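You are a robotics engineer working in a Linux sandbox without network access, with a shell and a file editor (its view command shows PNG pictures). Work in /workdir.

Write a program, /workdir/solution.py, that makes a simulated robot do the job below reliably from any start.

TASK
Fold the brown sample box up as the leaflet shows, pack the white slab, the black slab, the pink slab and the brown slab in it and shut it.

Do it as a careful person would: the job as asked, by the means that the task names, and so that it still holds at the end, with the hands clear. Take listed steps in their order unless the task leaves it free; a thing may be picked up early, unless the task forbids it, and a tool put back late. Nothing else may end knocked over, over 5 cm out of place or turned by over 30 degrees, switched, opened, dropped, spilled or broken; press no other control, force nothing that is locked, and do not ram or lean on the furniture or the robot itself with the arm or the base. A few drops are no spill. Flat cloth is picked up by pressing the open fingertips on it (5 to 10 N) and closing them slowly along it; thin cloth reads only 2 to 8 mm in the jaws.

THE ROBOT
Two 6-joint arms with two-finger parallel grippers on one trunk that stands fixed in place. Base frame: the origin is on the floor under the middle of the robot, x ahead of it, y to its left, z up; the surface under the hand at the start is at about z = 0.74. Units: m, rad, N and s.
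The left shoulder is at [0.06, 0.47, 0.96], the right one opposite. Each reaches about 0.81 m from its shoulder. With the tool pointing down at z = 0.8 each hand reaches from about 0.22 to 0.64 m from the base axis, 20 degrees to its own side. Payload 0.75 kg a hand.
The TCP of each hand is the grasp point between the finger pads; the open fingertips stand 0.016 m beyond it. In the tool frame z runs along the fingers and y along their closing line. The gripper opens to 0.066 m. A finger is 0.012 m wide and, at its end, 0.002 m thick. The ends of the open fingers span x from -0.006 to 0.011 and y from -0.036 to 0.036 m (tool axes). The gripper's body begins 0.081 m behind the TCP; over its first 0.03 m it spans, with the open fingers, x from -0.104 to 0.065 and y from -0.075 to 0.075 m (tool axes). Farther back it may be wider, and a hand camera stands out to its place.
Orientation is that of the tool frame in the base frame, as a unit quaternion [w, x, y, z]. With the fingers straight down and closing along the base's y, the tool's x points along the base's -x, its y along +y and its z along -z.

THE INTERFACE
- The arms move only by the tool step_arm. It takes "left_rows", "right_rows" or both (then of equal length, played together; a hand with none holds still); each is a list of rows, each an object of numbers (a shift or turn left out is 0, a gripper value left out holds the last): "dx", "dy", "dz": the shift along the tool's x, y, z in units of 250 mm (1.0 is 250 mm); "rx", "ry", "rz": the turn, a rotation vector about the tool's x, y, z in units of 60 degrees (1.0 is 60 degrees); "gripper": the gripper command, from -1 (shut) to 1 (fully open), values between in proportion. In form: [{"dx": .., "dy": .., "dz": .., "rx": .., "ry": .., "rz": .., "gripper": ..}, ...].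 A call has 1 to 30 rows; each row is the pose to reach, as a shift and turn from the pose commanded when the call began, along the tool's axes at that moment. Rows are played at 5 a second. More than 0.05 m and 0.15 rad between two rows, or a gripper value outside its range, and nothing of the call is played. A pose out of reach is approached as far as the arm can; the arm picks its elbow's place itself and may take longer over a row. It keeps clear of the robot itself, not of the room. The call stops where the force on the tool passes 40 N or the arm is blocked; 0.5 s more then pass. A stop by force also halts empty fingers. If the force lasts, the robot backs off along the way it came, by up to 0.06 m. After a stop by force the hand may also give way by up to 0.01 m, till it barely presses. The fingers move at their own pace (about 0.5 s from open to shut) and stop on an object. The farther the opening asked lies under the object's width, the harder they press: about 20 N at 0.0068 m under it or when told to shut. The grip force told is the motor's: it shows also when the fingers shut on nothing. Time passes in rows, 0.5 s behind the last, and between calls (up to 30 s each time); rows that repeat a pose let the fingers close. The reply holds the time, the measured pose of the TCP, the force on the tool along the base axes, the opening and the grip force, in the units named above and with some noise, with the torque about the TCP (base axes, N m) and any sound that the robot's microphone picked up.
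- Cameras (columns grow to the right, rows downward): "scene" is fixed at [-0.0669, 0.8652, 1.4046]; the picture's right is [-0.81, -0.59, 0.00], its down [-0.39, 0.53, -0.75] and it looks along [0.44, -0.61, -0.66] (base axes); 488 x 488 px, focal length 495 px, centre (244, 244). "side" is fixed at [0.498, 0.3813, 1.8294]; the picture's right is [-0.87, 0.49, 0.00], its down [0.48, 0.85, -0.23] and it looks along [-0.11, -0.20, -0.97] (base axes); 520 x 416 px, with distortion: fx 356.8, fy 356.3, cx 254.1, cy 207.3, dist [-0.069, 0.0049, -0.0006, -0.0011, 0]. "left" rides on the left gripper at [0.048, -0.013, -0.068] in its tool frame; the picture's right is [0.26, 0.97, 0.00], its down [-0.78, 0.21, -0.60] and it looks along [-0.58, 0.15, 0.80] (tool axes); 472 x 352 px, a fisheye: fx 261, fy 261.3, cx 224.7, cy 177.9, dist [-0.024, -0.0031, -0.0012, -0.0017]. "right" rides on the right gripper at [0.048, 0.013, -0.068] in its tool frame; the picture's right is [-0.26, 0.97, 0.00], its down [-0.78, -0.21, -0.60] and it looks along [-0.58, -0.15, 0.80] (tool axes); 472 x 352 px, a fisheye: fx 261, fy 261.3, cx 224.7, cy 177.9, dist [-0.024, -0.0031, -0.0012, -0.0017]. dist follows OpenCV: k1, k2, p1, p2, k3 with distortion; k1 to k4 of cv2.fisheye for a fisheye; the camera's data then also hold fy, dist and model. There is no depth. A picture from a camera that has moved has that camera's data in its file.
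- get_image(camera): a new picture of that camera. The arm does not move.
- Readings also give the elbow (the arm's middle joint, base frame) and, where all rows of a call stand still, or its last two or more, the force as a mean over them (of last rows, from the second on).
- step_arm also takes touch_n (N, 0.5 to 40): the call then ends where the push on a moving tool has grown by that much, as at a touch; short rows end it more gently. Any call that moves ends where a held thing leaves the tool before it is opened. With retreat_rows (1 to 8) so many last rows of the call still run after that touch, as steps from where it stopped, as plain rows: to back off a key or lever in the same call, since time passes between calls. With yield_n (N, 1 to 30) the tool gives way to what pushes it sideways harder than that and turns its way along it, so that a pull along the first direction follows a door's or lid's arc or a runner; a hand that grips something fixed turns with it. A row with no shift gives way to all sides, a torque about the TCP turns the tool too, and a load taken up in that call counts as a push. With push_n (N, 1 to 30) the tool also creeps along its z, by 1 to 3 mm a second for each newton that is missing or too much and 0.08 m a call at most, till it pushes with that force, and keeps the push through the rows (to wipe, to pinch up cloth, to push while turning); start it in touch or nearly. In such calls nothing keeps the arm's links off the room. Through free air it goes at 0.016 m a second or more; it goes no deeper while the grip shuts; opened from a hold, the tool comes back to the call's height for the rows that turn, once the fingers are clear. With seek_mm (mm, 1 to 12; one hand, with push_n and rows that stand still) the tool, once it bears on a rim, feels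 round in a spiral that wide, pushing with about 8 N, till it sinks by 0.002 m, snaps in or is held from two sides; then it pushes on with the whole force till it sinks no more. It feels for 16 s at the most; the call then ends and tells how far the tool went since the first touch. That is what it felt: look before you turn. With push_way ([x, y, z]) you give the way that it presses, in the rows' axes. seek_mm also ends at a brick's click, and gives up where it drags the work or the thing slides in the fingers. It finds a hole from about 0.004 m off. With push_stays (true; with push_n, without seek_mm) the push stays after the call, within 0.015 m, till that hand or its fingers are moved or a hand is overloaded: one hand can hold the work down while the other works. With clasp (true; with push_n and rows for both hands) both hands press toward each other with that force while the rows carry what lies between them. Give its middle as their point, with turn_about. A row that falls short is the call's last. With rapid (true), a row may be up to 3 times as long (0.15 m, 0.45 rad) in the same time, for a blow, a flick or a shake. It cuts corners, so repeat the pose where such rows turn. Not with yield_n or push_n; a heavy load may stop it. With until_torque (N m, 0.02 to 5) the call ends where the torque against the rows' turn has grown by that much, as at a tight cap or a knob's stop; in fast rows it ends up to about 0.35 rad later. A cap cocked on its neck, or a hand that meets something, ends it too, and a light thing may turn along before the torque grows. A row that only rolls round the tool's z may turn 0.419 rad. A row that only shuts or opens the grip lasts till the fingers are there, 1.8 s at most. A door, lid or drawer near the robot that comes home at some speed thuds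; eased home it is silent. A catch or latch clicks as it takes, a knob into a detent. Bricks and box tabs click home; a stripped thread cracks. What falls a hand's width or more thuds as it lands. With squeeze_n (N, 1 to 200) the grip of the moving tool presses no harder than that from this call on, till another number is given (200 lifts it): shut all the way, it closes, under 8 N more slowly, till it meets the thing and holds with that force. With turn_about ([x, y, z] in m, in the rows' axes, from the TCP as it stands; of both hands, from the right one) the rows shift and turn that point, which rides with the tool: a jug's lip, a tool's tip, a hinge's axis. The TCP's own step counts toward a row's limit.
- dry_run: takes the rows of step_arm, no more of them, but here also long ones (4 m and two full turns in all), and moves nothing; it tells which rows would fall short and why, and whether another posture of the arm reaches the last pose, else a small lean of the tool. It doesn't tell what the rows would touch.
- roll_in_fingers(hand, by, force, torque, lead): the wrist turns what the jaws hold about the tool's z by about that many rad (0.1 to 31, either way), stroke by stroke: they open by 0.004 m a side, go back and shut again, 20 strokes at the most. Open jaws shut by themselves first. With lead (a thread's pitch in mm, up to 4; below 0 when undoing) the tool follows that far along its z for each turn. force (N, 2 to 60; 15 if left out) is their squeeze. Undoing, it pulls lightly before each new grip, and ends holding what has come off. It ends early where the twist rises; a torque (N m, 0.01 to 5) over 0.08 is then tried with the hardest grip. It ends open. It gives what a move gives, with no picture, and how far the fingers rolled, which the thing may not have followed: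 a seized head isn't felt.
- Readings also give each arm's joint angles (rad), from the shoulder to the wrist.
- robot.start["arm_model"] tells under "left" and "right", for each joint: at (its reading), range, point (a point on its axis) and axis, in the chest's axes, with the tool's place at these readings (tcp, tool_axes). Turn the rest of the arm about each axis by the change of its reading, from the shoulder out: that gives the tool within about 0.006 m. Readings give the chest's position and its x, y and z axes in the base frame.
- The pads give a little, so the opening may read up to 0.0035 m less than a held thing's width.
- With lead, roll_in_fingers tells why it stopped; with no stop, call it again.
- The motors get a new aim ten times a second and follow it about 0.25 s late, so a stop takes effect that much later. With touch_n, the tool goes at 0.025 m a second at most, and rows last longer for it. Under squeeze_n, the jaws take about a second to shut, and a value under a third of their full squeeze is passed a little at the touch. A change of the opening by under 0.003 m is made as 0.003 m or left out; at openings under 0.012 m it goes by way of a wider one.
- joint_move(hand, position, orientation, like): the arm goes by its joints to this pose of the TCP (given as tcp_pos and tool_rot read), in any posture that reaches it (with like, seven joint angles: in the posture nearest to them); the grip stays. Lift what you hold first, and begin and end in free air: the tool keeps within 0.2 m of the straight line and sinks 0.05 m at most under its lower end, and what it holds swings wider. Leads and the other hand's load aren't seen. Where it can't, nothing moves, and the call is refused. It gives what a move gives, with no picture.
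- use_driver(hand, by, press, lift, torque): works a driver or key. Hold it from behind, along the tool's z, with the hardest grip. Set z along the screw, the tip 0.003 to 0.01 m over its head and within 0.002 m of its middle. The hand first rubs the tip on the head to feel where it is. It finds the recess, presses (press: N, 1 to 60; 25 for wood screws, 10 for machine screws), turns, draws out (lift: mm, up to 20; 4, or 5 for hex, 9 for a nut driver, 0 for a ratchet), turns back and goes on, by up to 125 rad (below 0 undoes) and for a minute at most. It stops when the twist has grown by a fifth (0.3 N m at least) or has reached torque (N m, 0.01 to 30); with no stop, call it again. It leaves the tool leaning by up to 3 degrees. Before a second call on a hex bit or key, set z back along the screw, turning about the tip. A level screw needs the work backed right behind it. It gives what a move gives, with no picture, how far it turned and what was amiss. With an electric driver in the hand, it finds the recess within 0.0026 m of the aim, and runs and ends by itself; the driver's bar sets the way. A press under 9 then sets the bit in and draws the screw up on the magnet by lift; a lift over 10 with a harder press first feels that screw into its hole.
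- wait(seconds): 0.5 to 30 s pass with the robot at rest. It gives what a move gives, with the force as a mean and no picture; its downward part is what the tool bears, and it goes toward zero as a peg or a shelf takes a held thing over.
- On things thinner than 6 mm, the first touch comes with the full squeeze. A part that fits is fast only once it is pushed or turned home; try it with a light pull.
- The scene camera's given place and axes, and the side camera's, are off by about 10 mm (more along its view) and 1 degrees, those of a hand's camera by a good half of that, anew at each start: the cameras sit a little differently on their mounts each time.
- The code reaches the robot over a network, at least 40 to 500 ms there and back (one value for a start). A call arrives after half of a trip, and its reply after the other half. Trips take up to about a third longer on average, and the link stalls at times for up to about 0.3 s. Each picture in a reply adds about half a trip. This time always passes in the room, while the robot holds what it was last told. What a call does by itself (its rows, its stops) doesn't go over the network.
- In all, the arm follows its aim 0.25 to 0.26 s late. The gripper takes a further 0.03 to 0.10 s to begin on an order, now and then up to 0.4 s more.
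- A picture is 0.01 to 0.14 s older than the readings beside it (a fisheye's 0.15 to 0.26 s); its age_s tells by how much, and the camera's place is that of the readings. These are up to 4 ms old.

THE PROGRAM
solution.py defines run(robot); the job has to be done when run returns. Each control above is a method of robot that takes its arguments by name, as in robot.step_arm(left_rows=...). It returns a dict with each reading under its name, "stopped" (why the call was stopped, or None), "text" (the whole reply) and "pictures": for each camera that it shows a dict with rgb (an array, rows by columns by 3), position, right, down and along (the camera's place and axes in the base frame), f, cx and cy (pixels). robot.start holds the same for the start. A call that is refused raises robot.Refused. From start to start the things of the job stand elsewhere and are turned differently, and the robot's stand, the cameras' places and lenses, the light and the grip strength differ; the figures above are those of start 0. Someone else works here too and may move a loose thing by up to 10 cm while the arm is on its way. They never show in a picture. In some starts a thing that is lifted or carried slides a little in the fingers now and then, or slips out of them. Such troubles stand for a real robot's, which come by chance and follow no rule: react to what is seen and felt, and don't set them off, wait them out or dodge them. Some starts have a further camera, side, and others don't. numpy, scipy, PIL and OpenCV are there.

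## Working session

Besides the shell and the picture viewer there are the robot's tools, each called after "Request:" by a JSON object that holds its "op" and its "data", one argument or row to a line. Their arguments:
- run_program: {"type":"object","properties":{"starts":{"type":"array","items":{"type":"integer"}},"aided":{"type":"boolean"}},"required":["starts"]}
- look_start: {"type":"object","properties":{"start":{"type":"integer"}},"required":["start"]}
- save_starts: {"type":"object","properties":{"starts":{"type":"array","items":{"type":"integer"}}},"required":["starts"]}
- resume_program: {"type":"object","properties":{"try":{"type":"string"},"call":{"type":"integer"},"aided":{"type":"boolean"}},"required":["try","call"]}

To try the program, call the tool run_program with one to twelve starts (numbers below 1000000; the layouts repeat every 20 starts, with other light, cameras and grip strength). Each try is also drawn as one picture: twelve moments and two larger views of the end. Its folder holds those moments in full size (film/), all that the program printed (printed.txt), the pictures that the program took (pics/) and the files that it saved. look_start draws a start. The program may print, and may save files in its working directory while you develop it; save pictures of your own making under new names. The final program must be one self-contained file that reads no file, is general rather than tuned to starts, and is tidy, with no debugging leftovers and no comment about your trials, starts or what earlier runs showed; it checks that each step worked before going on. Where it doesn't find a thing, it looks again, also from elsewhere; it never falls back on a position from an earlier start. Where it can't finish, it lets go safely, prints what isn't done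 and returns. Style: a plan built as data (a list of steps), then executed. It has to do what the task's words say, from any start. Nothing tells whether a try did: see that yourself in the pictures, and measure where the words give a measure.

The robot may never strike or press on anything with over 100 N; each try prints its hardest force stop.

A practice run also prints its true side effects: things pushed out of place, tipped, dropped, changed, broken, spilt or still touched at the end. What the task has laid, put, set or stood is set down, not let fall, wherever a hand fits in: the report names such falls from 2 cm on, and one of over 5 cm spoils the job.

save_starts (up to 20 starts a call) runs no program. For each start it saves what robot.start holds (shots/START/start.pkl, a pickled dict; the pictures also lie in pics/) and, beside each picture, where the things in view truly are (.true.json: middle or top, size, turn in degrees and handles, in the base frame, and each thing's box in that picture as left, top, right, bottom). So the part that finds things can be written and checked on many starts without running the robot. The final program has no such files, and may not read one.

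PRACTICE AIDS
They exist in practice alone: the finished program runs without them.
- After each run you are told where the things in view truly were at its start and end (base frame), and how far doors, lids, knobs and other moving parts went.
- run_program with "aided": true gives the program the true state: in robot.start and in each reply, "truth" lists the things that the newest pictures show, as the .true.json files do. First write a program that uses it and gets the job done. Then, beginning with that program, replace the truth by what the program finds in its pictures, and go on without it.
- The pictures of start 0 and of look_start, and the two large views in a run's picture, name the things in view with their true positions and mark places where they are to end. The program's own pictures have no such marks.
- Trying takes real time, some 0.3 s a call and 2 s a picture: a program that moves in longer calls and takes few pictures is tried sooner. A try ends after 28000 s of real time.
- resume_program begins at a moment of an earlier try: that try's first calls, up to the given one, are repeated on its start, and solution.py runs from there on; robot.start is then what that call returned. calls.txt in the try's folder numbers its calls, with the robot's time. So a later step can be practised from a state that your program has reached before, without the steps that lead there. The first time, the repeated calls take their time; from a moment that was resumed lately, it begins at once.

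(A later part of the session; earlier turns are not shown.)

```bash
cd /workdir && ls src runs | head -80 && wc -l src/*.py
```

```text
runs:
002_start0
003_start0
003_start1
004_start1
005_start1
006_start11
007_start11
007_start4
008_start11
009_start11
010_start11
011_start11
012_start11
013_start11
014_start11
015_start11
016_start11
017_start11
018_start11
019_start11
020_start11
021_start11
022_start11
023_start11
024_start11
025_start11
026_start11
027_start11
028_start11
029_start11
030_start11
031_start11
032_start11
033_start11
034_start11
035_start11
036_start11
037_start11
038_start11

src:
a_kin.py
b.py
b_motion.py
c_box.py
d_vision.py
dev.py
f_scripts.py
g_work.py
lib.py
mk.sh
t_all.py
t_col.py
t_dry.py
t_first.py
t_pick.py
t_slab.py
x_exp.py
x_run.py
x_seq.py
  130 src/a_kin.py
   12 src/b.py
  220 src/b_motion.py
  147 src/c_box.py
  291 src/d_vision.py
   66 src/dev.py
  303 src/f_scripts.py
  211 src/g_work.py
   15 src/lib.py
   25 src/t_all.py
   12 src/t_col.py
   20 src/t_dry.py
    6 src/t_first.py
   20 src/t_pick.py
   18 src/t_slab.py
   70 src/x_exp.py
   50 src/x_run.py
   12 src/x_seq.py
 1628 total
```

Request:
{"op": "resume_program", "data": {
  "try": "036_start11",
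  "call": 440,
  "aided": true
}}

```text
start 11: the program ran to its end; ended at 1037 s after 82 calls; force stops 1, the hardest at 40 N; side effects: none; picture: runs/039_start11/film.png
truly, at the start (base frame, m): brown sample box middle [0.375, 0.269, 0.741], turned 1.0 degrees; white slab middle [0.456, -0.212, 0.759], turned 10.0 degrees; brown sample box inside top [0.375, 0.271, 0.743], turned 1.0 degrees; black slab middle [0.545, -0.199, 0.759], turned 5.0 degrees; pink slab middle [0.441, -0.108, 0.759], turned 7.0 degrees; brown slab middle [0.53, -0.095, 0.759], turned 12.0 degrees; sample job board middle [0.493, -0.154, 0.744], turned 8.0 degrees; brown sample box inner wall middle [0.379, 0.09, 0.741], turned to 0.0 degrees (shut 90.0, open 0.0); brown sample box front wall middle [0.378, 0.147, 0.741], turned to -0.0 degrees (shut 90.0, open 0.0); brown sample box left side middle [0.257, 0.266, 0.741], turned to 0.0 degrees (shut 90.0, open 0.0); brown sample box wall top middle [0.378, 0.118, 0.741], turned to -0.0 degrees (shut 90.0, open 0.0); brown sample box left front ear middle [0.261, 0.144, 0.741], turned to -0.0 degrees (shut 90.0, open 0.0); brown sample box right side middle [0.492, 0.272, 0.741], turned to 0.0 degrees (shut 90.0, open 0.0); brown sample box right front ear middle [0.495, 0.15, 0.741], turned to -0.0 degrees (shut 90.0, open 0.0); brown sample box back wall middle [0.371, 0.391, 0.741], turned to -0.0 degrees (shut 90.0, open 0.0); brown sample box left back ear middle [0.255, 0.388, 0.741], turned to 0.0 degrees (shut 90.0, open 0.0)
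truly, at the end (base frame, m): brown sample box middle [0.314, 0.201, 0.741], turned -45.0 degrees; white slab middle [0.456, -0.212, 0.759], turned 10.0 degrees; brown sample box inside top [0.315, 0.202, 0.743], turned -45.0 degrees; black slab middle [0.545, -0.199, 0.759], turned 5.0 degrees; pink slab middle [0.441, -0.108, 0.759], turned 7.0 degrees; brown slab middle [0.53, -0.095, 0.759], turned 12.0 degrees; brown sample box right lid wing middle [0.543, 0.285, 0.815], turned to 43.7 degrees (shut 90.0, open 0.0); brown sample box lid flap middle [0.533, 0.418, 0.867], turned to 49.4 degrees (shut 90.0, open 0.0); brown sample box lid middle [0.474, 0.359, 0.801], turned to 12.7 degrees (shut 90.0, open 0.0); brown sample box right back ear middle [0.428, 0.224, 0.767], turned to 82.3 degrees (shut 90.0, open 0.0); brown sample box left lid wing middle [0.4, 0.428, 0.816], turned to 48.3 degrees (shut 90.0, open 0.0); brown sample box back wall middle [0.4, 0.286, 0.749], turned to 16.7 degrees (shut 90.0, open 0.0); box leaflet middle [0.74, 0.236, 0.873], turned -92.0 degrees; brown sample box left back ear middle [0.338, 0.314, 0.767], turned to 82.6 degrees (shut 90.0, open 0.0); brown sample box right side middle [0.379, 0.135, 0.767], turned to 89.1 degrees (shut 90.0, open 0.0); brown sample box left side middle [0.249, 0.266, 0.767], turned to 89.1 degrees (shut 90.0, open 0.0)
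truly, parts that move: brown sample box inner wall turns from 90 (shut) to 0 (open) degrees: 0 at the start, 0 to 105.7 on the way, 90.2 at the end; brown sample box front wall turns from 90 (shut) to 0 (open) degrees: -0 at the start, -0 to 90.5 on the way, 89.4 at the end; brown sample box left side turns from 90 (shut) to 0 (open) degrees: 0 at the start, 0 to 89.2 on the way, 89.1 at the end; brown sample box wall top turns from 90 (shut) to 0 (open) degrees: -0 at the start, -0 to 89 on the way, 89 at the end; brown sample box left front ear turns from 90 (shut) to 0 (open) degrees: -0 at the start, -0 to -0 on the way, -0 at the end; brown sample box right side turns from 90 (shut) to 0 (open) degrees: 0 at the start, 0 to 89.2 on the way, 89.1 at the end; brown sample box right front ear turns from 90 (shut) to 0 (open) degrees: -0 at the start, -0 to -0 on the way, -0 at the end; brown sample box back wall turns from 90 (shut) to 0 (open) degrees: -0 at the start, -0.2 to 81.1 on the way, 16.7 at the end
  . e[-1  1  1] F[2 1 5] g40.0 | box 381,221 y-1 S-=89 S+=89 FE-=90 FE+=90 BE-=83 BE+=82 F=89 R=89 I=90 B=22 L=11 W-=44 W+=44 
  . e[0 0 2] F[11  7 -3] g2.2 | box 386,221 y-1 L=15 FL=26 
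  . e[ 1 -1  3] F[-10   4   3] g2.0 | box 384,221 y-1 FL=98 
  . e[1 0 1] F[-12  -2  -1] g2.0 | box 384,221 y-1 FL=57 
  . e[ 1 -1  2] F[-13  -1  -2] g2.0 | box 426,224 y0 
  . e[ 0 -2 -1] F[ 0  2 -8] g30.0 | box 426,224 y0 FL=50 
flap q0.88 d[ 0.7  1.9 -0.6] | box 426,224 y0 
  . e[0 0 2] F[ 1 -3  7] g37.0 | box 426,224 y0 
  . e[1 0 0] F[-10   6   3] g2.0 | box 433,219 y2 t2 B=18 L=12 W-=74 
  . e[0 0 0] F[-3  5  0] g11.8 | box 302,206 y-30 t4 B=13 L=16 W-=88 
  . e[ 2 -2  2] F[  1   2 -10] g21.6 | box 312,200 y-36 B=19 L=13 W-=48 
  FAILED wing-1 stopped in row 14 (left hand): the arm was blocked; the commanded pose is now the measured one
wing-1 q0.87 d[-0.   2.  -0.3] | box 312,200 y-36 
  . e[1 0 1] F[-10   2   6] g35.0 | box 312,200 y-36 
  . e[1 1 1] F[-7  7  2] g1.8 | box 316,197 y-34 t2 W-=75 
  . e[0 0 0] F[ 0 -1  1] g11.6 | box 306,204 y-37 t5 B=10 L=19 W-=72 
  . e[1 0 3] F[ 7 -1 -9] g21.2 | box 313,201 y-41 B=18 L=12 W-=48 
  FAILED wing-1 stopped in row 19 (left hand): the arm was blocked; the commanded pose is now the measured one
wing-1 q0.88 d[ 0.   1.7 -0.5] | box 313,201 y-41 
  . e[ 1 -1  1] F[-9  1  4] g35.0 | box 313,201 y-41 
  . e[1 2 1] F[-9  6  1] g2.0 | box 315,198 y-39 t2 B=15 W-=75 
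  . e[0 0 0] F[ 2 -2  0] g11.4 | box 307,204 y-42 t3 B=10 L=18 
  . e[ 2 -1  4] F[11 -3 -5] g21.2 | box 314,201 y-45 B=17 L=13 W-=48 
  FAILED wing-1 stopped in row 19 (left hand): the arm was blocked; the commanded pose is now the measured one
wing-1 q0.87 d[-0.   1.5 -0.3] | box 314,201 y-45
```

```bash
cd /workdir/src && cat a_kin.py b_motion.py c_box.py
```

```text
"""Folds the sample box as its leaflet shows, packs the four slabs and shuts the lid.

The left hand does the folding; the right hand brings each slab within its reach. The job is a list of steps (PLAN).
Each step is a script of moves, worked out from a model of the box that is fitted to the hand camera's pictures, and
each is checked in new pictures before the next begins. Lengths are in m; the angles of creases are in degrees.
"""
import math
import re
from collections import Counter, namedtuple
from functools import partial
from itertools import product
from types import SimpleNamespace

import cv2
import numpy as np
from scipy.ndimage import gaussian_filter1d, minimum_filter1d
from scipy.optimize import least_squares
from scipy.spatial.transform import Rotation

EX, EY, EZ = np.eye(3)
NONE = np.zeros(3)
HANDS = ("left", "right")
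TABLE = 0.740


class Failed(Exception):
    """A try at a step went wrong."""


# ---------------------------------------------------------------- geometry

def rot(v):
    return Rotation.from_rotvec(v).as_matrix()


def rotvec(R):
    return Rotation.from_matrix(R).as_rotvec()


def turn(axis, degrees):
    return rot(np.asarray(axis, float) * math.radians(degrees))


def Rx(a):
    c, s = math.cos(a), math.sin(a)
    return np.array([[1, 0, 0], [0, c, -s], [0, s, c]])


def Ry(a):
    c, s = math.cos(a), math.sin(a)
    return np.array([[c, 0, s], [0, 1, 0], [-s, 0, c]])


def Rz(a):
    c, s = math.cos(a), math.sin(a)
    return np.array([[c, -s, 0], [s, c, 0], [0, 0, 1]])


def unit(v):
    return np.asarray(v, float) / np.linalg.norm(v)


def flat(xy, z=0.0):
    return np.array([xy[0], xy[1], z])


def wrapped(angle, period=2 * math.pi):
    return (angle + period / 2) % period - period / 2


# ---------------------------------------------------------------- the arms' kinematics

SHOULDER = {"left": np.array([0.06, 0.47, 0.96]), "right": np.array([0.06, -0.47, 0.96])}
SIGNS = {"left": np.array([-1, 1, 1, -1, 1, -1]), "right": np.array([1, 1, 1, 1, 1, 1])}
UPPER, FORE, HAND, CRANK = 0.3059, 0.300, 0.1997, 0.1959
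LIMITS = np.array([[-3.05, 3.05], [-1.81, 1.22], [0.04, 3.10], [-3.05, 3.05], [-1.83, 2.19], [-3.05, 3.05]])


def chain(hand, q):
    """TCP place, tool axes, and the joints' points and axes; q: six angles in the right arm's signs."""
    R1 = Rz(q[0])
    shoulder = SHOULDER[hand]
    elbow = shoulder + R1 @ Ry(q[1] + CRANK)[:, 2] * UPPER
    R3 = R1 @ Ry(q[1] + q[2])
    wrist = elbow + R3[:, 2] * FORE
    R4 = R3 @ Rz(q[3])
    R6 = R4 @ Ry(q[4]) @ Rz(q[5])
    points = np.array([shoulder, shoulder, elbow, wrist, wrist, wrist])
    axes = np.array([EZ, R1[:, 1], R1[:, 1], R3[:, 2], R4[:, 1], R6[:, 2]])
    return wrist + R6[:, 2] * HAND, R6, points, axes


def fk(hand, q):
    return chain(hand, q)[:2]


def jacobian(hand, q):
    p, _, points, axes = chain(hand, q)
    return np.vstack([np.cross(axes, p - points).T, axes.T])


def ik(hand, p, R):
    """The two elbow-up postures that give a pose, whatever the joints' ranges; none if it is too far away."""
    w = p - R[:, 2] * HAND - SHOULDER[hand]
    d = np.linalg.norm(w)
    if not 0.1 < d < UPPER + FORE - 0.002:
        return []
    q0 = math.atan2(w[1], w[0])
    lean = math.atan2(math.hypot(w[0], w[1]), w[2])
    q1 = lean - math.acos((UPPER ** 2 + d * d - FORE ** 2) / (2 * UPPER * d)) - CRANK
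    q2 = math.pi - math.acos((UPPER ** 2 + FORE ** 2 - d * d) / (2 * UPPER * FORE)) + CRANK
    M = (Rz(q0) @ Ry(q1 + q2)).T @ R
    q4 = math.atan2(math.hypot(M[0, 2], M[1, 2]), M[2, 2])
    q3, q5 = math.atan2(M[1, 2], M[0, 2]), math.atan2(M[2, 1], -M[2, 0])
    return [np.array([q0, q1, q2, q3, q4, q5]),
            np.array([q0, q1, q2, wrapped(q3 + math.pi), -q4, wrapped(q5 + math.pi)])]


def leeway(q):
    """How far the postures keep from the ends of the joints' ranges."""
    return np.minimum(q - LIMITS[:, 0], LIMITS[:, 1] - q).min()


def joints_of(reply, hand):
    return np.delete(np.array(reply[hand + "_joint angles"], float), 2) * SIGNS[hand]


def pose_of(reply, hand):
    w, x, y, z = reply[hand + "_tool_rot"]
    return np.array(reply[hand + "_tcp_pos"], float), Rotation.from_quat([x, y, z, w]).as_matrix()


# ---------------------------------------------------------------- moving

TIP, TIP_X, OPEN = 0.016, 0.0027, 0.066
SAG = np.array([0.0005, -0.019, -0.006, 0.0, 0.0, 0.0])
FRICTION = np.array([0.003, 0.0165, 0.0085, 0.0033, 0.0045, 0.0038])
STIFFNESS = np.array([80.0, 180.0, 330.0, 20.0, 50.0, 20.0])
ROW_KEYS = ("dx", "dy", "dz", "rx", "ry", "rz")
FINGERS = np.array([(TIP_X, y, TIP) for y in (-0.003, 0.003)] + list(product((-0.02, 0.025), (-0.021, 0.021), [-0.04])))
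GRIPPER = np.array([(0.06, 0, -0.06)] + list(product((-0.104, 0.065), (-0.075, 0.075), (-0.081, -0.111))))
NEAREST_X, PLATFORM_TOP, FARTHEST_X = 0.188, 0.868, 0.575

# A pose of the tool, with the jaws' gap and the force that the fingertips are to press down with.
Pose = namedtuple("Pose", "p R gap press", defaults=(0.0,))
# Poses to pass through: the longest step and turn per row, the squeeze, whether the jaws are to wait for the arm,
# and the range that the gap has to lie in afterwards.
Move = namedtuple("Move", "path step turn squeeze in_step holds", defaults=(0.025, 0.11, 200, False, None))
Row = namedtuple("Row", "q gap press side command")


def between(a, b, step, angle):
    """Poses from a to b, without a."""
    w = rotvec(b.R @ a.R.T)
    n = max(1, math.ceil(max(np.linalg.norm(b.p - a.p) / step, np.linalg.norm(w) / angle,
                             abs(b.press - a.press) / 5) - 1e-6))
    return [Pose(a.p + (b.p - a.p) * s, rot(w * s) @ a.R, a.gap + (b.gap - a.gap) * s,
                 a.press + (b.press - a.press) * s) for s in np.arange(1, n + 1) / n]


def hull(pose):
    """Points round the gripper, the two fingertips first."""
    return np.vstack([FINGERS + np.sign(FINGERS) * EY * pose.gap / 2, GRIPPER]) @ pose.R.T + pose.p


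def on_platform(pose):
    """How far the gripper would reach into the robot's own platform."""
    x, _, z = hull(pose).T
    return max(0, np.max(np.minimum(NEAREST_X - x, PLATFORM_TOP - z)))


def cramped(pose):
    """How far the gripper would reach into the table, or into where the leaflet may stand."""
    x, y, z = hull(pose).T
    return max(0, TABLE + 0.003 - z[2:].min(), np.max(np.minimum(x - FARTHEST_X - 0.35 * (z - TABLE), y + 0.03)))


class Arm:
    """One arm's aim, and the command that makes its soft joints come to rest on that aim."""

    def __init__(self, hand, reply, world):
        self.hand, self.world = hand, world
        self.read(reply)
        self.bias, self.fix = np.zeros(6), (np.eye(3), NONE)
        self.last = self.row(Row(self.q, self.gap, 0.0, np.zeros(6), None), self.q, self.gap, 0.0)

    def read(self, reply):
        self.q = joints_of(reply, self.hand)
        self.gap = reply[self.hand + "_finger_gap"]

    def pose_at(self, q, gap, press=0.0):
        """Where the tool truly is when the joints read q."""
        error = self.world.x[self.hand]
        p, R = fk(self.hand, q + error[:6])
        return Pose(self.fix[0] @ (p + error[6:]) + self.fix[1], self.fix[0] @ R, gap, press)

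    @property
    def aim(self):
        return self.pose_at(*self.last[:3])

    def postures(self, pose):
        error = self.world.x[self.hand]
        return [q - error[:6] for q in ik(self.hand, self.fix[0].T @ (pose.p - self.fix[1]) - error[6:],
                                          self.fix[0].T @ pose.R)]

    def solve(self, pose, near):
        q = min(self.postures(pose), key=lambda q: np.sum(wrapped(q - near) ** 2), default=None)
        if q is None:
            raise Failed("the %s hand cannot reach %s" % (self.hand, pose.p.round(3)))
        return near + wrapped(q - near)

    def bend(self, pose, q):
        """The joints that come nearest to the pose with the forearm's roll as it is in q."""
        q, free, weight = q.copy(), [0, 1, 2, 4, 5], np.array([100.0] * 3 + [1.0] * 3)
        for _ in range(5):
            here = self.pose_at(q, pose.gap)
            miss = np.r_[pose.p - here.p, rotvec(pose.R @ here.R.T)] * weight
            q[free] += np.linalg.lstsq(jacobian(self.hand, q)[:, free] * weight[:, None], miss, rcond=None)[0]
        return q

    def follow(self, poses, start):
        """The joints along the poses; where the wrist comes straight, it passes through instead of whirling."""
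        qs = [start]
        for pose in poses:
            qs.append(self.solve(pose, qs[-1]))
        bends = np.array(qs)[:, 4]
        if np.abs(bends).min() > 0.13 and bends[0] * bends[-1] > 0:
            return qs[1:]
        end = min(self.postures(poses[-1]), key=lambda q: abs(wrapped(q[3] - start[3])))
        roll = wrapped(end[3] - start[3]) * np.clip(abs(end[4]) / 0.1 - 1, 0, 1)
        share = np.cumsum([np.linalg.norm(a[:3] - b[:3]) + 1e-6 for a, b in zip(qs, qs[1:])])
        qs = [start]
        for pose, s in zip(poses, share / share[-1]):
            qs.append(self.bend(pose, np.r_[qs[-1][:3], start[3] + roll * s, qs[-1][4:]]))
        return qs[1:]

    def track(self, move, pose, q):
        """The poses and joints of a move's rows, spaced more closely if a joint would have to hurry."""
        def spaced(factor):
            poses = [p for a, b in zip([pose] + move.path, move.path)
                     for p in between(a, b, move.step / factor, move.turn / factor)]
            return poses, self.follow(poses, q)

        poses, qs = spaced(1)
        hurry = np.abs(np.diff([q] + qs, axis=0)).max() / 0.25
        return (poses, qs) if hurry < 1 else spaced(min(4, 2 * hurry))

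    def awkwardness(self, moves, start):
        """How badly the moves suit the arm when it begins them in this posture."""
        poses, qs = [moves[0].path[0]], [start]
        try:
            for move in moves:
                more_poses, more_qs = self.track(move, poses[-1], qs[-1])
                poses, qs = poses + more_poses, qs + more_qs
        except Failed:
            return math.inf
        qs = np.array(qs)
        if leeway(qs) < 0.03:
            return math.inf
        astray = max(np.linalg.norm(self.pose_at(q, 0).R - pose.R) for q, pose in zip(qs, poses))
        barred = max(on_platform(Pose(*fk(self.hand, q), pose.gap)) for q, pose in zip(qs, poses))
        return (2000 * barred + 100 * max(map(cramped, poses)) + 10 * astray + 5 * max(0, 0.3 - leeway(qs))
                + 2 * max(0, 0.35 - np.abs(qs[:, 4]).min()) + 5 * max(0, 0.5 - qs[:, 2].min())
                + 0.2 * np.abs(qs[:, 3]).max() + 0.1 * np.abs(qs[:, 5]).max())

    def easiest(self, scripts, easy=0.0):
        """The awkwardness, index and first posture of the first easy list of moves, or else of the easiest."""
        best = (math.inf, None, None)
        for index, moves in enumerate(scripts):
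            for q in self.postures(moves[0].path[0]):
                best = min(best, (self.awkwardness(moves, q), index, q), key=lambda option: option[0])
            if best[0] < easy:
                break
        return best

    def row(self, last, q, gap, press):
        side = np.clip(last.side + (q - last.q) / 0.002, -1, 1)
        load = jacobian(self.hand, q).T @ np.r_[-EZ, np.cross(fk(self.hand, q)[1][:, 2] * TIP, -EZ)] * press
        return Row(q, gap, press, side, fk(self.hand, q + SAG + FRICTION * side + self.bias + load / STIFFNESS))

    def rows(self, move):
        rows = [self.last]
        for pose, q in zip(*self.track(move, self.aim, self.last.q)):
            old = rows[-1]
            for count in range(max(1, math.ceil(np.abs(q - old.q).max() / 0.25)), 100):
                new = [old]
                for s in np.arange(1, count + 1) / count:
                    new.append(self.row(new[-1], *(a + (b - a) * s for a, b in zip(old, (q, pose.gap, pose.press)))))
                if all(np.linalg.norm(a.command[0] - b.command[0]) < 0.04
                       and np.linalg.norm(rotvec(a.command[1] @ b.command[1].T)) < 0.14 for a, b in zip(new, new[1:])):
                    break
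            rows += new[1:]
        if move.in_step:
            return [row._replace(gap=before.gap) for before, row in zip(rows, rows[1:] + rows[-1:])]
        return rows[1:]

    def trim(self, gain=0.8):
        """In free air: learns what is left between aim and reading."""
        self.bias = self.bias + gain * np.clip(self.last.q - self.q, -0.04, 0.04) * (np.abs(self.last.side) > 0.9)


class Body:
    """Moves the arms."""

    def __init__(self, robot, world):
        self.robot, self.reply = robot, robot.start
        self.arms = {hand: Arm(hand, robot.start, world) for hand in HANDS}

    def call(self, control, **arguments):
        try:
            self.reply = getattr(self.robot, control)(**arguments)
        except self.robot.Refused as refusal:
            raise Failed(str(refusal))
        for arm in self.arms.values():
            arm.read(self.reply)
        return self.reply

    def play(self, hand, move):
        """Makes the move; it has failed if the arm is stopped or the jaws do not hold what they should."""
        arm = self.arms[hand]
        rows, restarts = arm.rows(move), 0
        while rows:
            p0, R0 = arm.last.command
            part = [dict(zip(ROW_KEYS, np.r_[R0.T @ (p - p0) / 0.25, rotvec(R0.T @ R) / math.radians(60)].tolist()),
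                         gripper=float(np.clip(2 * gap / OPEN - 1, -1, 1))) for _, gap, _, _, (p, R) in rows[:30]]
            reply = self.call("step_arm", squeeze_n=move.squeeze, **{hand + "_rows": part})
            short = re.search(r"out of reach.*", reply["text"])
            trouble = reply["stopped"] or (short and short.group(0))
            found = re.search(r"row (\d+)", reply["stopped"] or "")
            done = min(int(found.group(1)), len(part)) if found else len(part)
            arm.last, rows = rows[done - 1], rows[done - bool(trouble):]
            if trouble:
                arm.last = arm.last._replace(q=arm.q, press=0.0, command=pose_of(reply, hand))
                restarts += 1
                if move.holds or "left the tool" not in trouble or restarts > 4:
                    raise Failed(trouble)
        if move.holds and not move.holds[0] < arm.gap < move.holds[1]:
            raise Failed("the %s hand's jaws stand at %.1f mm" % (hand, arm.gap * 1000))

    def travel(self, hand, q):
        """Goes through free air to a posture, straight in the joints."""
        arm = self.arms[hand]
        row = arm.row(arm.last, q, arm.last.gap, 0.0)
        reply = self.call("joint_move", hand=hand, position=row.command[0].tolist(),
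                          orientation=np.roll(Rotation.from_matrix(row.command[1]).as_quat(), 1).tolist(),
                          like=np.insert(q * SIGNS[hand], 2, 0).tolist())
        arm.last = row
        if reply["stopped"] or np.abs(wrapped(arm.q - q)).max() > 0.3:
            arm.last = row._replace(q=arm.q, command=pose_of(reply, hand) if reply["stopped"] else row.command)
            raise Failed(reply["stopped"] or "the %s arm took another posture" % hand)


# ---------------------------------------------------------------- the blank

CARD = 0.003


def both(half):
    return half + [(-x, y) for x, y in half[::-1]]


def build_panels():
    """name: (parent, a point of its crease, the way out from the crease, outline), all in the flat blank."""
    panels = {
        "base": (None, (0, 0), (0, 1), both([(.0915, -.0965), (.0915, .0965)])),
        "front": ("base", (0, -.0965), (0, -1), both([(.0915, -.1476), (.0915, -.0965)])),
        "rim": ("front", (0, -.1476), (0, -1), both([(.088, -.1544), (.088, -.1476)])),
        "inner": ("rim", (0, -.1544), (0, -1), both([(.085, -.2035), (.0865, -.1544)])),
        "back": ("base", (0, .0965), (0, 1), both([(.088, .0965), (.088, .147)])),
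        "lid": ("back", (0, .147), (0, 1), both([(.0868, .147), (.0868, .3295)])),
        "flap": ("lid", (0, .3295), (0, 1), both([(.082, .3295), (.070, .373)])),
    }
    for mark, s in (("+", 1), ("-", -1)):
        def mine(outline, t=1):
            return [(s * x, t * y) for x, y in outline][::s * t]
        panels["side" + mark] = ("base", (s * .0915, 0), (s, 0),
                                 mine([(.0915, -.0933), (.1418, -.0933), (.1418, .0933), (.0915, .0933)]))
        for name, t in (("front ear", -1), ("back ear", 1)):
            panels[name + mark] = ("side" + mark, (s * .117, t * .0933), (0, t),
                                   mine([(.095, .0933), (.140, .0933), (.140, .135), (.130, .152), (.095, .152)], t))
        panels["wing" + mark] = ("lid", (s * .0868, .24), (s, 0),
                                 mine([(.0868, .153), (.106, .162), (.120, .178), (.130, .200), (.130, .3075),
                                       (.0868, .3245)]))
    return panels


PANELS = build_panels()
NAMES = list(PANELS)
CREASES = NAMES[1:]


def fold(place, angles):
    """For each panel (R, t) that takes a point of the flat blank's middle plane to where it is now."""
    frames = {"base": (Rz(place[2]), np.array([place[0], place[1], TABLE + CARD / 2]))}
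    for name in CREASES:
        parent, point, out, _ = PANELS[name]
        turn = Rx(angles[name] * out[1]) if out[1] else Ry(-angles[name] * out[0])
        R, t = frames[parent]
        frames[name] = (R @ turn, t + R @ (flat(point) - turn @ flat(point)))
    return frames


class Shape:
    """The box at a place (x, y, turn) with its creases at given angles. Its own Y points to the lid."""

    def __init__(self, place, angles):
        self.place, self.angles = np.array(place, float), dict(angles)
        self.frames = fold(place, {name: math.radians(angle) for name, angle in angles.items()})

    def changed(self, angles=(), place=None):
        return Shape(self.place if place is None else place, {**self.angles, **dict(angles)})

    def way(self, X, Y, Z=0.0):
        return Rz(self.place[2]) @ np.array([X, Y, Z], float)

    def point(self, X, Y, Z=0.0):
        return flat(self.place, TABLE) + self.way(X, Y, Z)

    def on(self, name, spot):
        R, t = self.frames[name]
        return R @ flat(spot) + t

    def crease(self, name):
        """A point of the crease, and the axis that folds it further."""
        parent, point, out, _ = PANELS[name]
        return self.on(parent, point), self.frames[parent][0] @ np.cross(flat(out), EZ)


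def edge_marks(spacing=0.007):
    """Points along all cuts and creases: place, direction, panel, and whether it is on a crease."""
    def on_crease(name, a, b):
        _, point, out, _ = PANELS[name]
        return all(abs(np.dot(np.subtract(c, point), out)) < 1e-4 for c in (a, b))

    marks = []
    for index, (name, (parent, _, _, outline)) in enumerate(PANELS.items()):
        for a, b in zip(outline, outline[1:] + outline[:1]):
            if any(PANELS[child][0] == name and on_crease(child, a, b) for child in CREASES):
                continue
            count = int(math.dist(a, b) / spacing)
            for i in range(count):
                marks.append((flat(a) + (flat(b) - flat(a)) * (i + 0.5) / count, unit(flat(b) - flat(a)), index,
                              parent is not None and on_crease(name, a, b)))
    return [np.array(column) for column in zip(*marks)]


MARK, MARK_ALONG, MARK_PANEL, MARK_CREASE = edge_marks()


def carry(frames, points, directions=False):
    R, t = (np.array(part)[MARK_PANEL] for part in zip(*(frames[name] for name in NAMES)))
    return np.einsum("nij,nj->ni", R, points) + (0 if directions else t)


def first_hit(frames, eye, points):
    """How far along the way from the eye to each point (1 at the point) a panel comes first."""
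    nearest = np.full(len(points), np.inf)
    for name, (R, t) in frames.items():
        start, way = (eye - t) @ R, (points - eye) @ R
        share = -start[2] / np.where(np.abs(way[:, 2]) < 1e-9, 1e-9, way[:, 2])
        spot = start[:2] + way[:, :2] * share[:, None]
        corners = np.array(PANELS[name][3])
        side, off = np.roll(corners, -1, 0) - corners, spot[:, None] - corners
        inside = np.all(side[:, 0] * off[..., 1] - side[:, 1] * off[..., 0] >= 0, axis=1) & (share > 0)
        nearest = np.where(inside, np.minimum(nearest, share), nearest)
    return nearest


# ---------------------------------------------------------------- the slabs
# A slab's place is (x, y, turn of its short side, height of its foot).

SLAB_SIZE, BOARD = np.array([0.050, 0.070, 0.020]), 0.749
# Its tints against the table's, the weights of the first two that set it apart from table and board, its bed in the box.
Slab = namedtuple("Slab", "look apart bed")
SLABS = {"white": Slab((-0.11, -0.22, 0.25, 0.03), (4.8, -7.2), (0.036, 0.043)),
         "black": Slab((-0.11, -0.25, -1.0, 0.005), (4.0, -6.0), (-0.036, 0.043)),
         "pink": Slab((0.08, -0.18, -0.03, 0.03), (3.2, -4.4), (0.036, -0.037)),
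         "brown": Slab((0.2, 0.02, -0.48, 0.005), (5.0, -3.0), (-0.036, -0.037))}
LOOK_SPREAD = (0.07, 0.11, 0.35, 0.015)


def slab_marks():
    """Points along the twelve edges, and the normals of the two faces that meet at each."""
    marks = []
    for axis, s, t in product(range(3), (-1, 1), (-1, 1)):
        along, a, b = np.roll(np.eye(3), -axis, 0)
        count = round(SLAB_SIZE[axis] / 0.006)
        for share in (np.arange(count) + 1) / (count + 1) - 0.5:
            marks.append(((along * share + (s * a + t * b + EZ) / 2) * SLAB_SIZE, (s * a, t * b)))
    return [np.array(column) for column in zip(*marks)]


SLAB_MARK, SLAB_FACES = slab_marks()


def on_slab(place, points):
    return points @ Rz(place[2]).T + flat(place, place[3])
```

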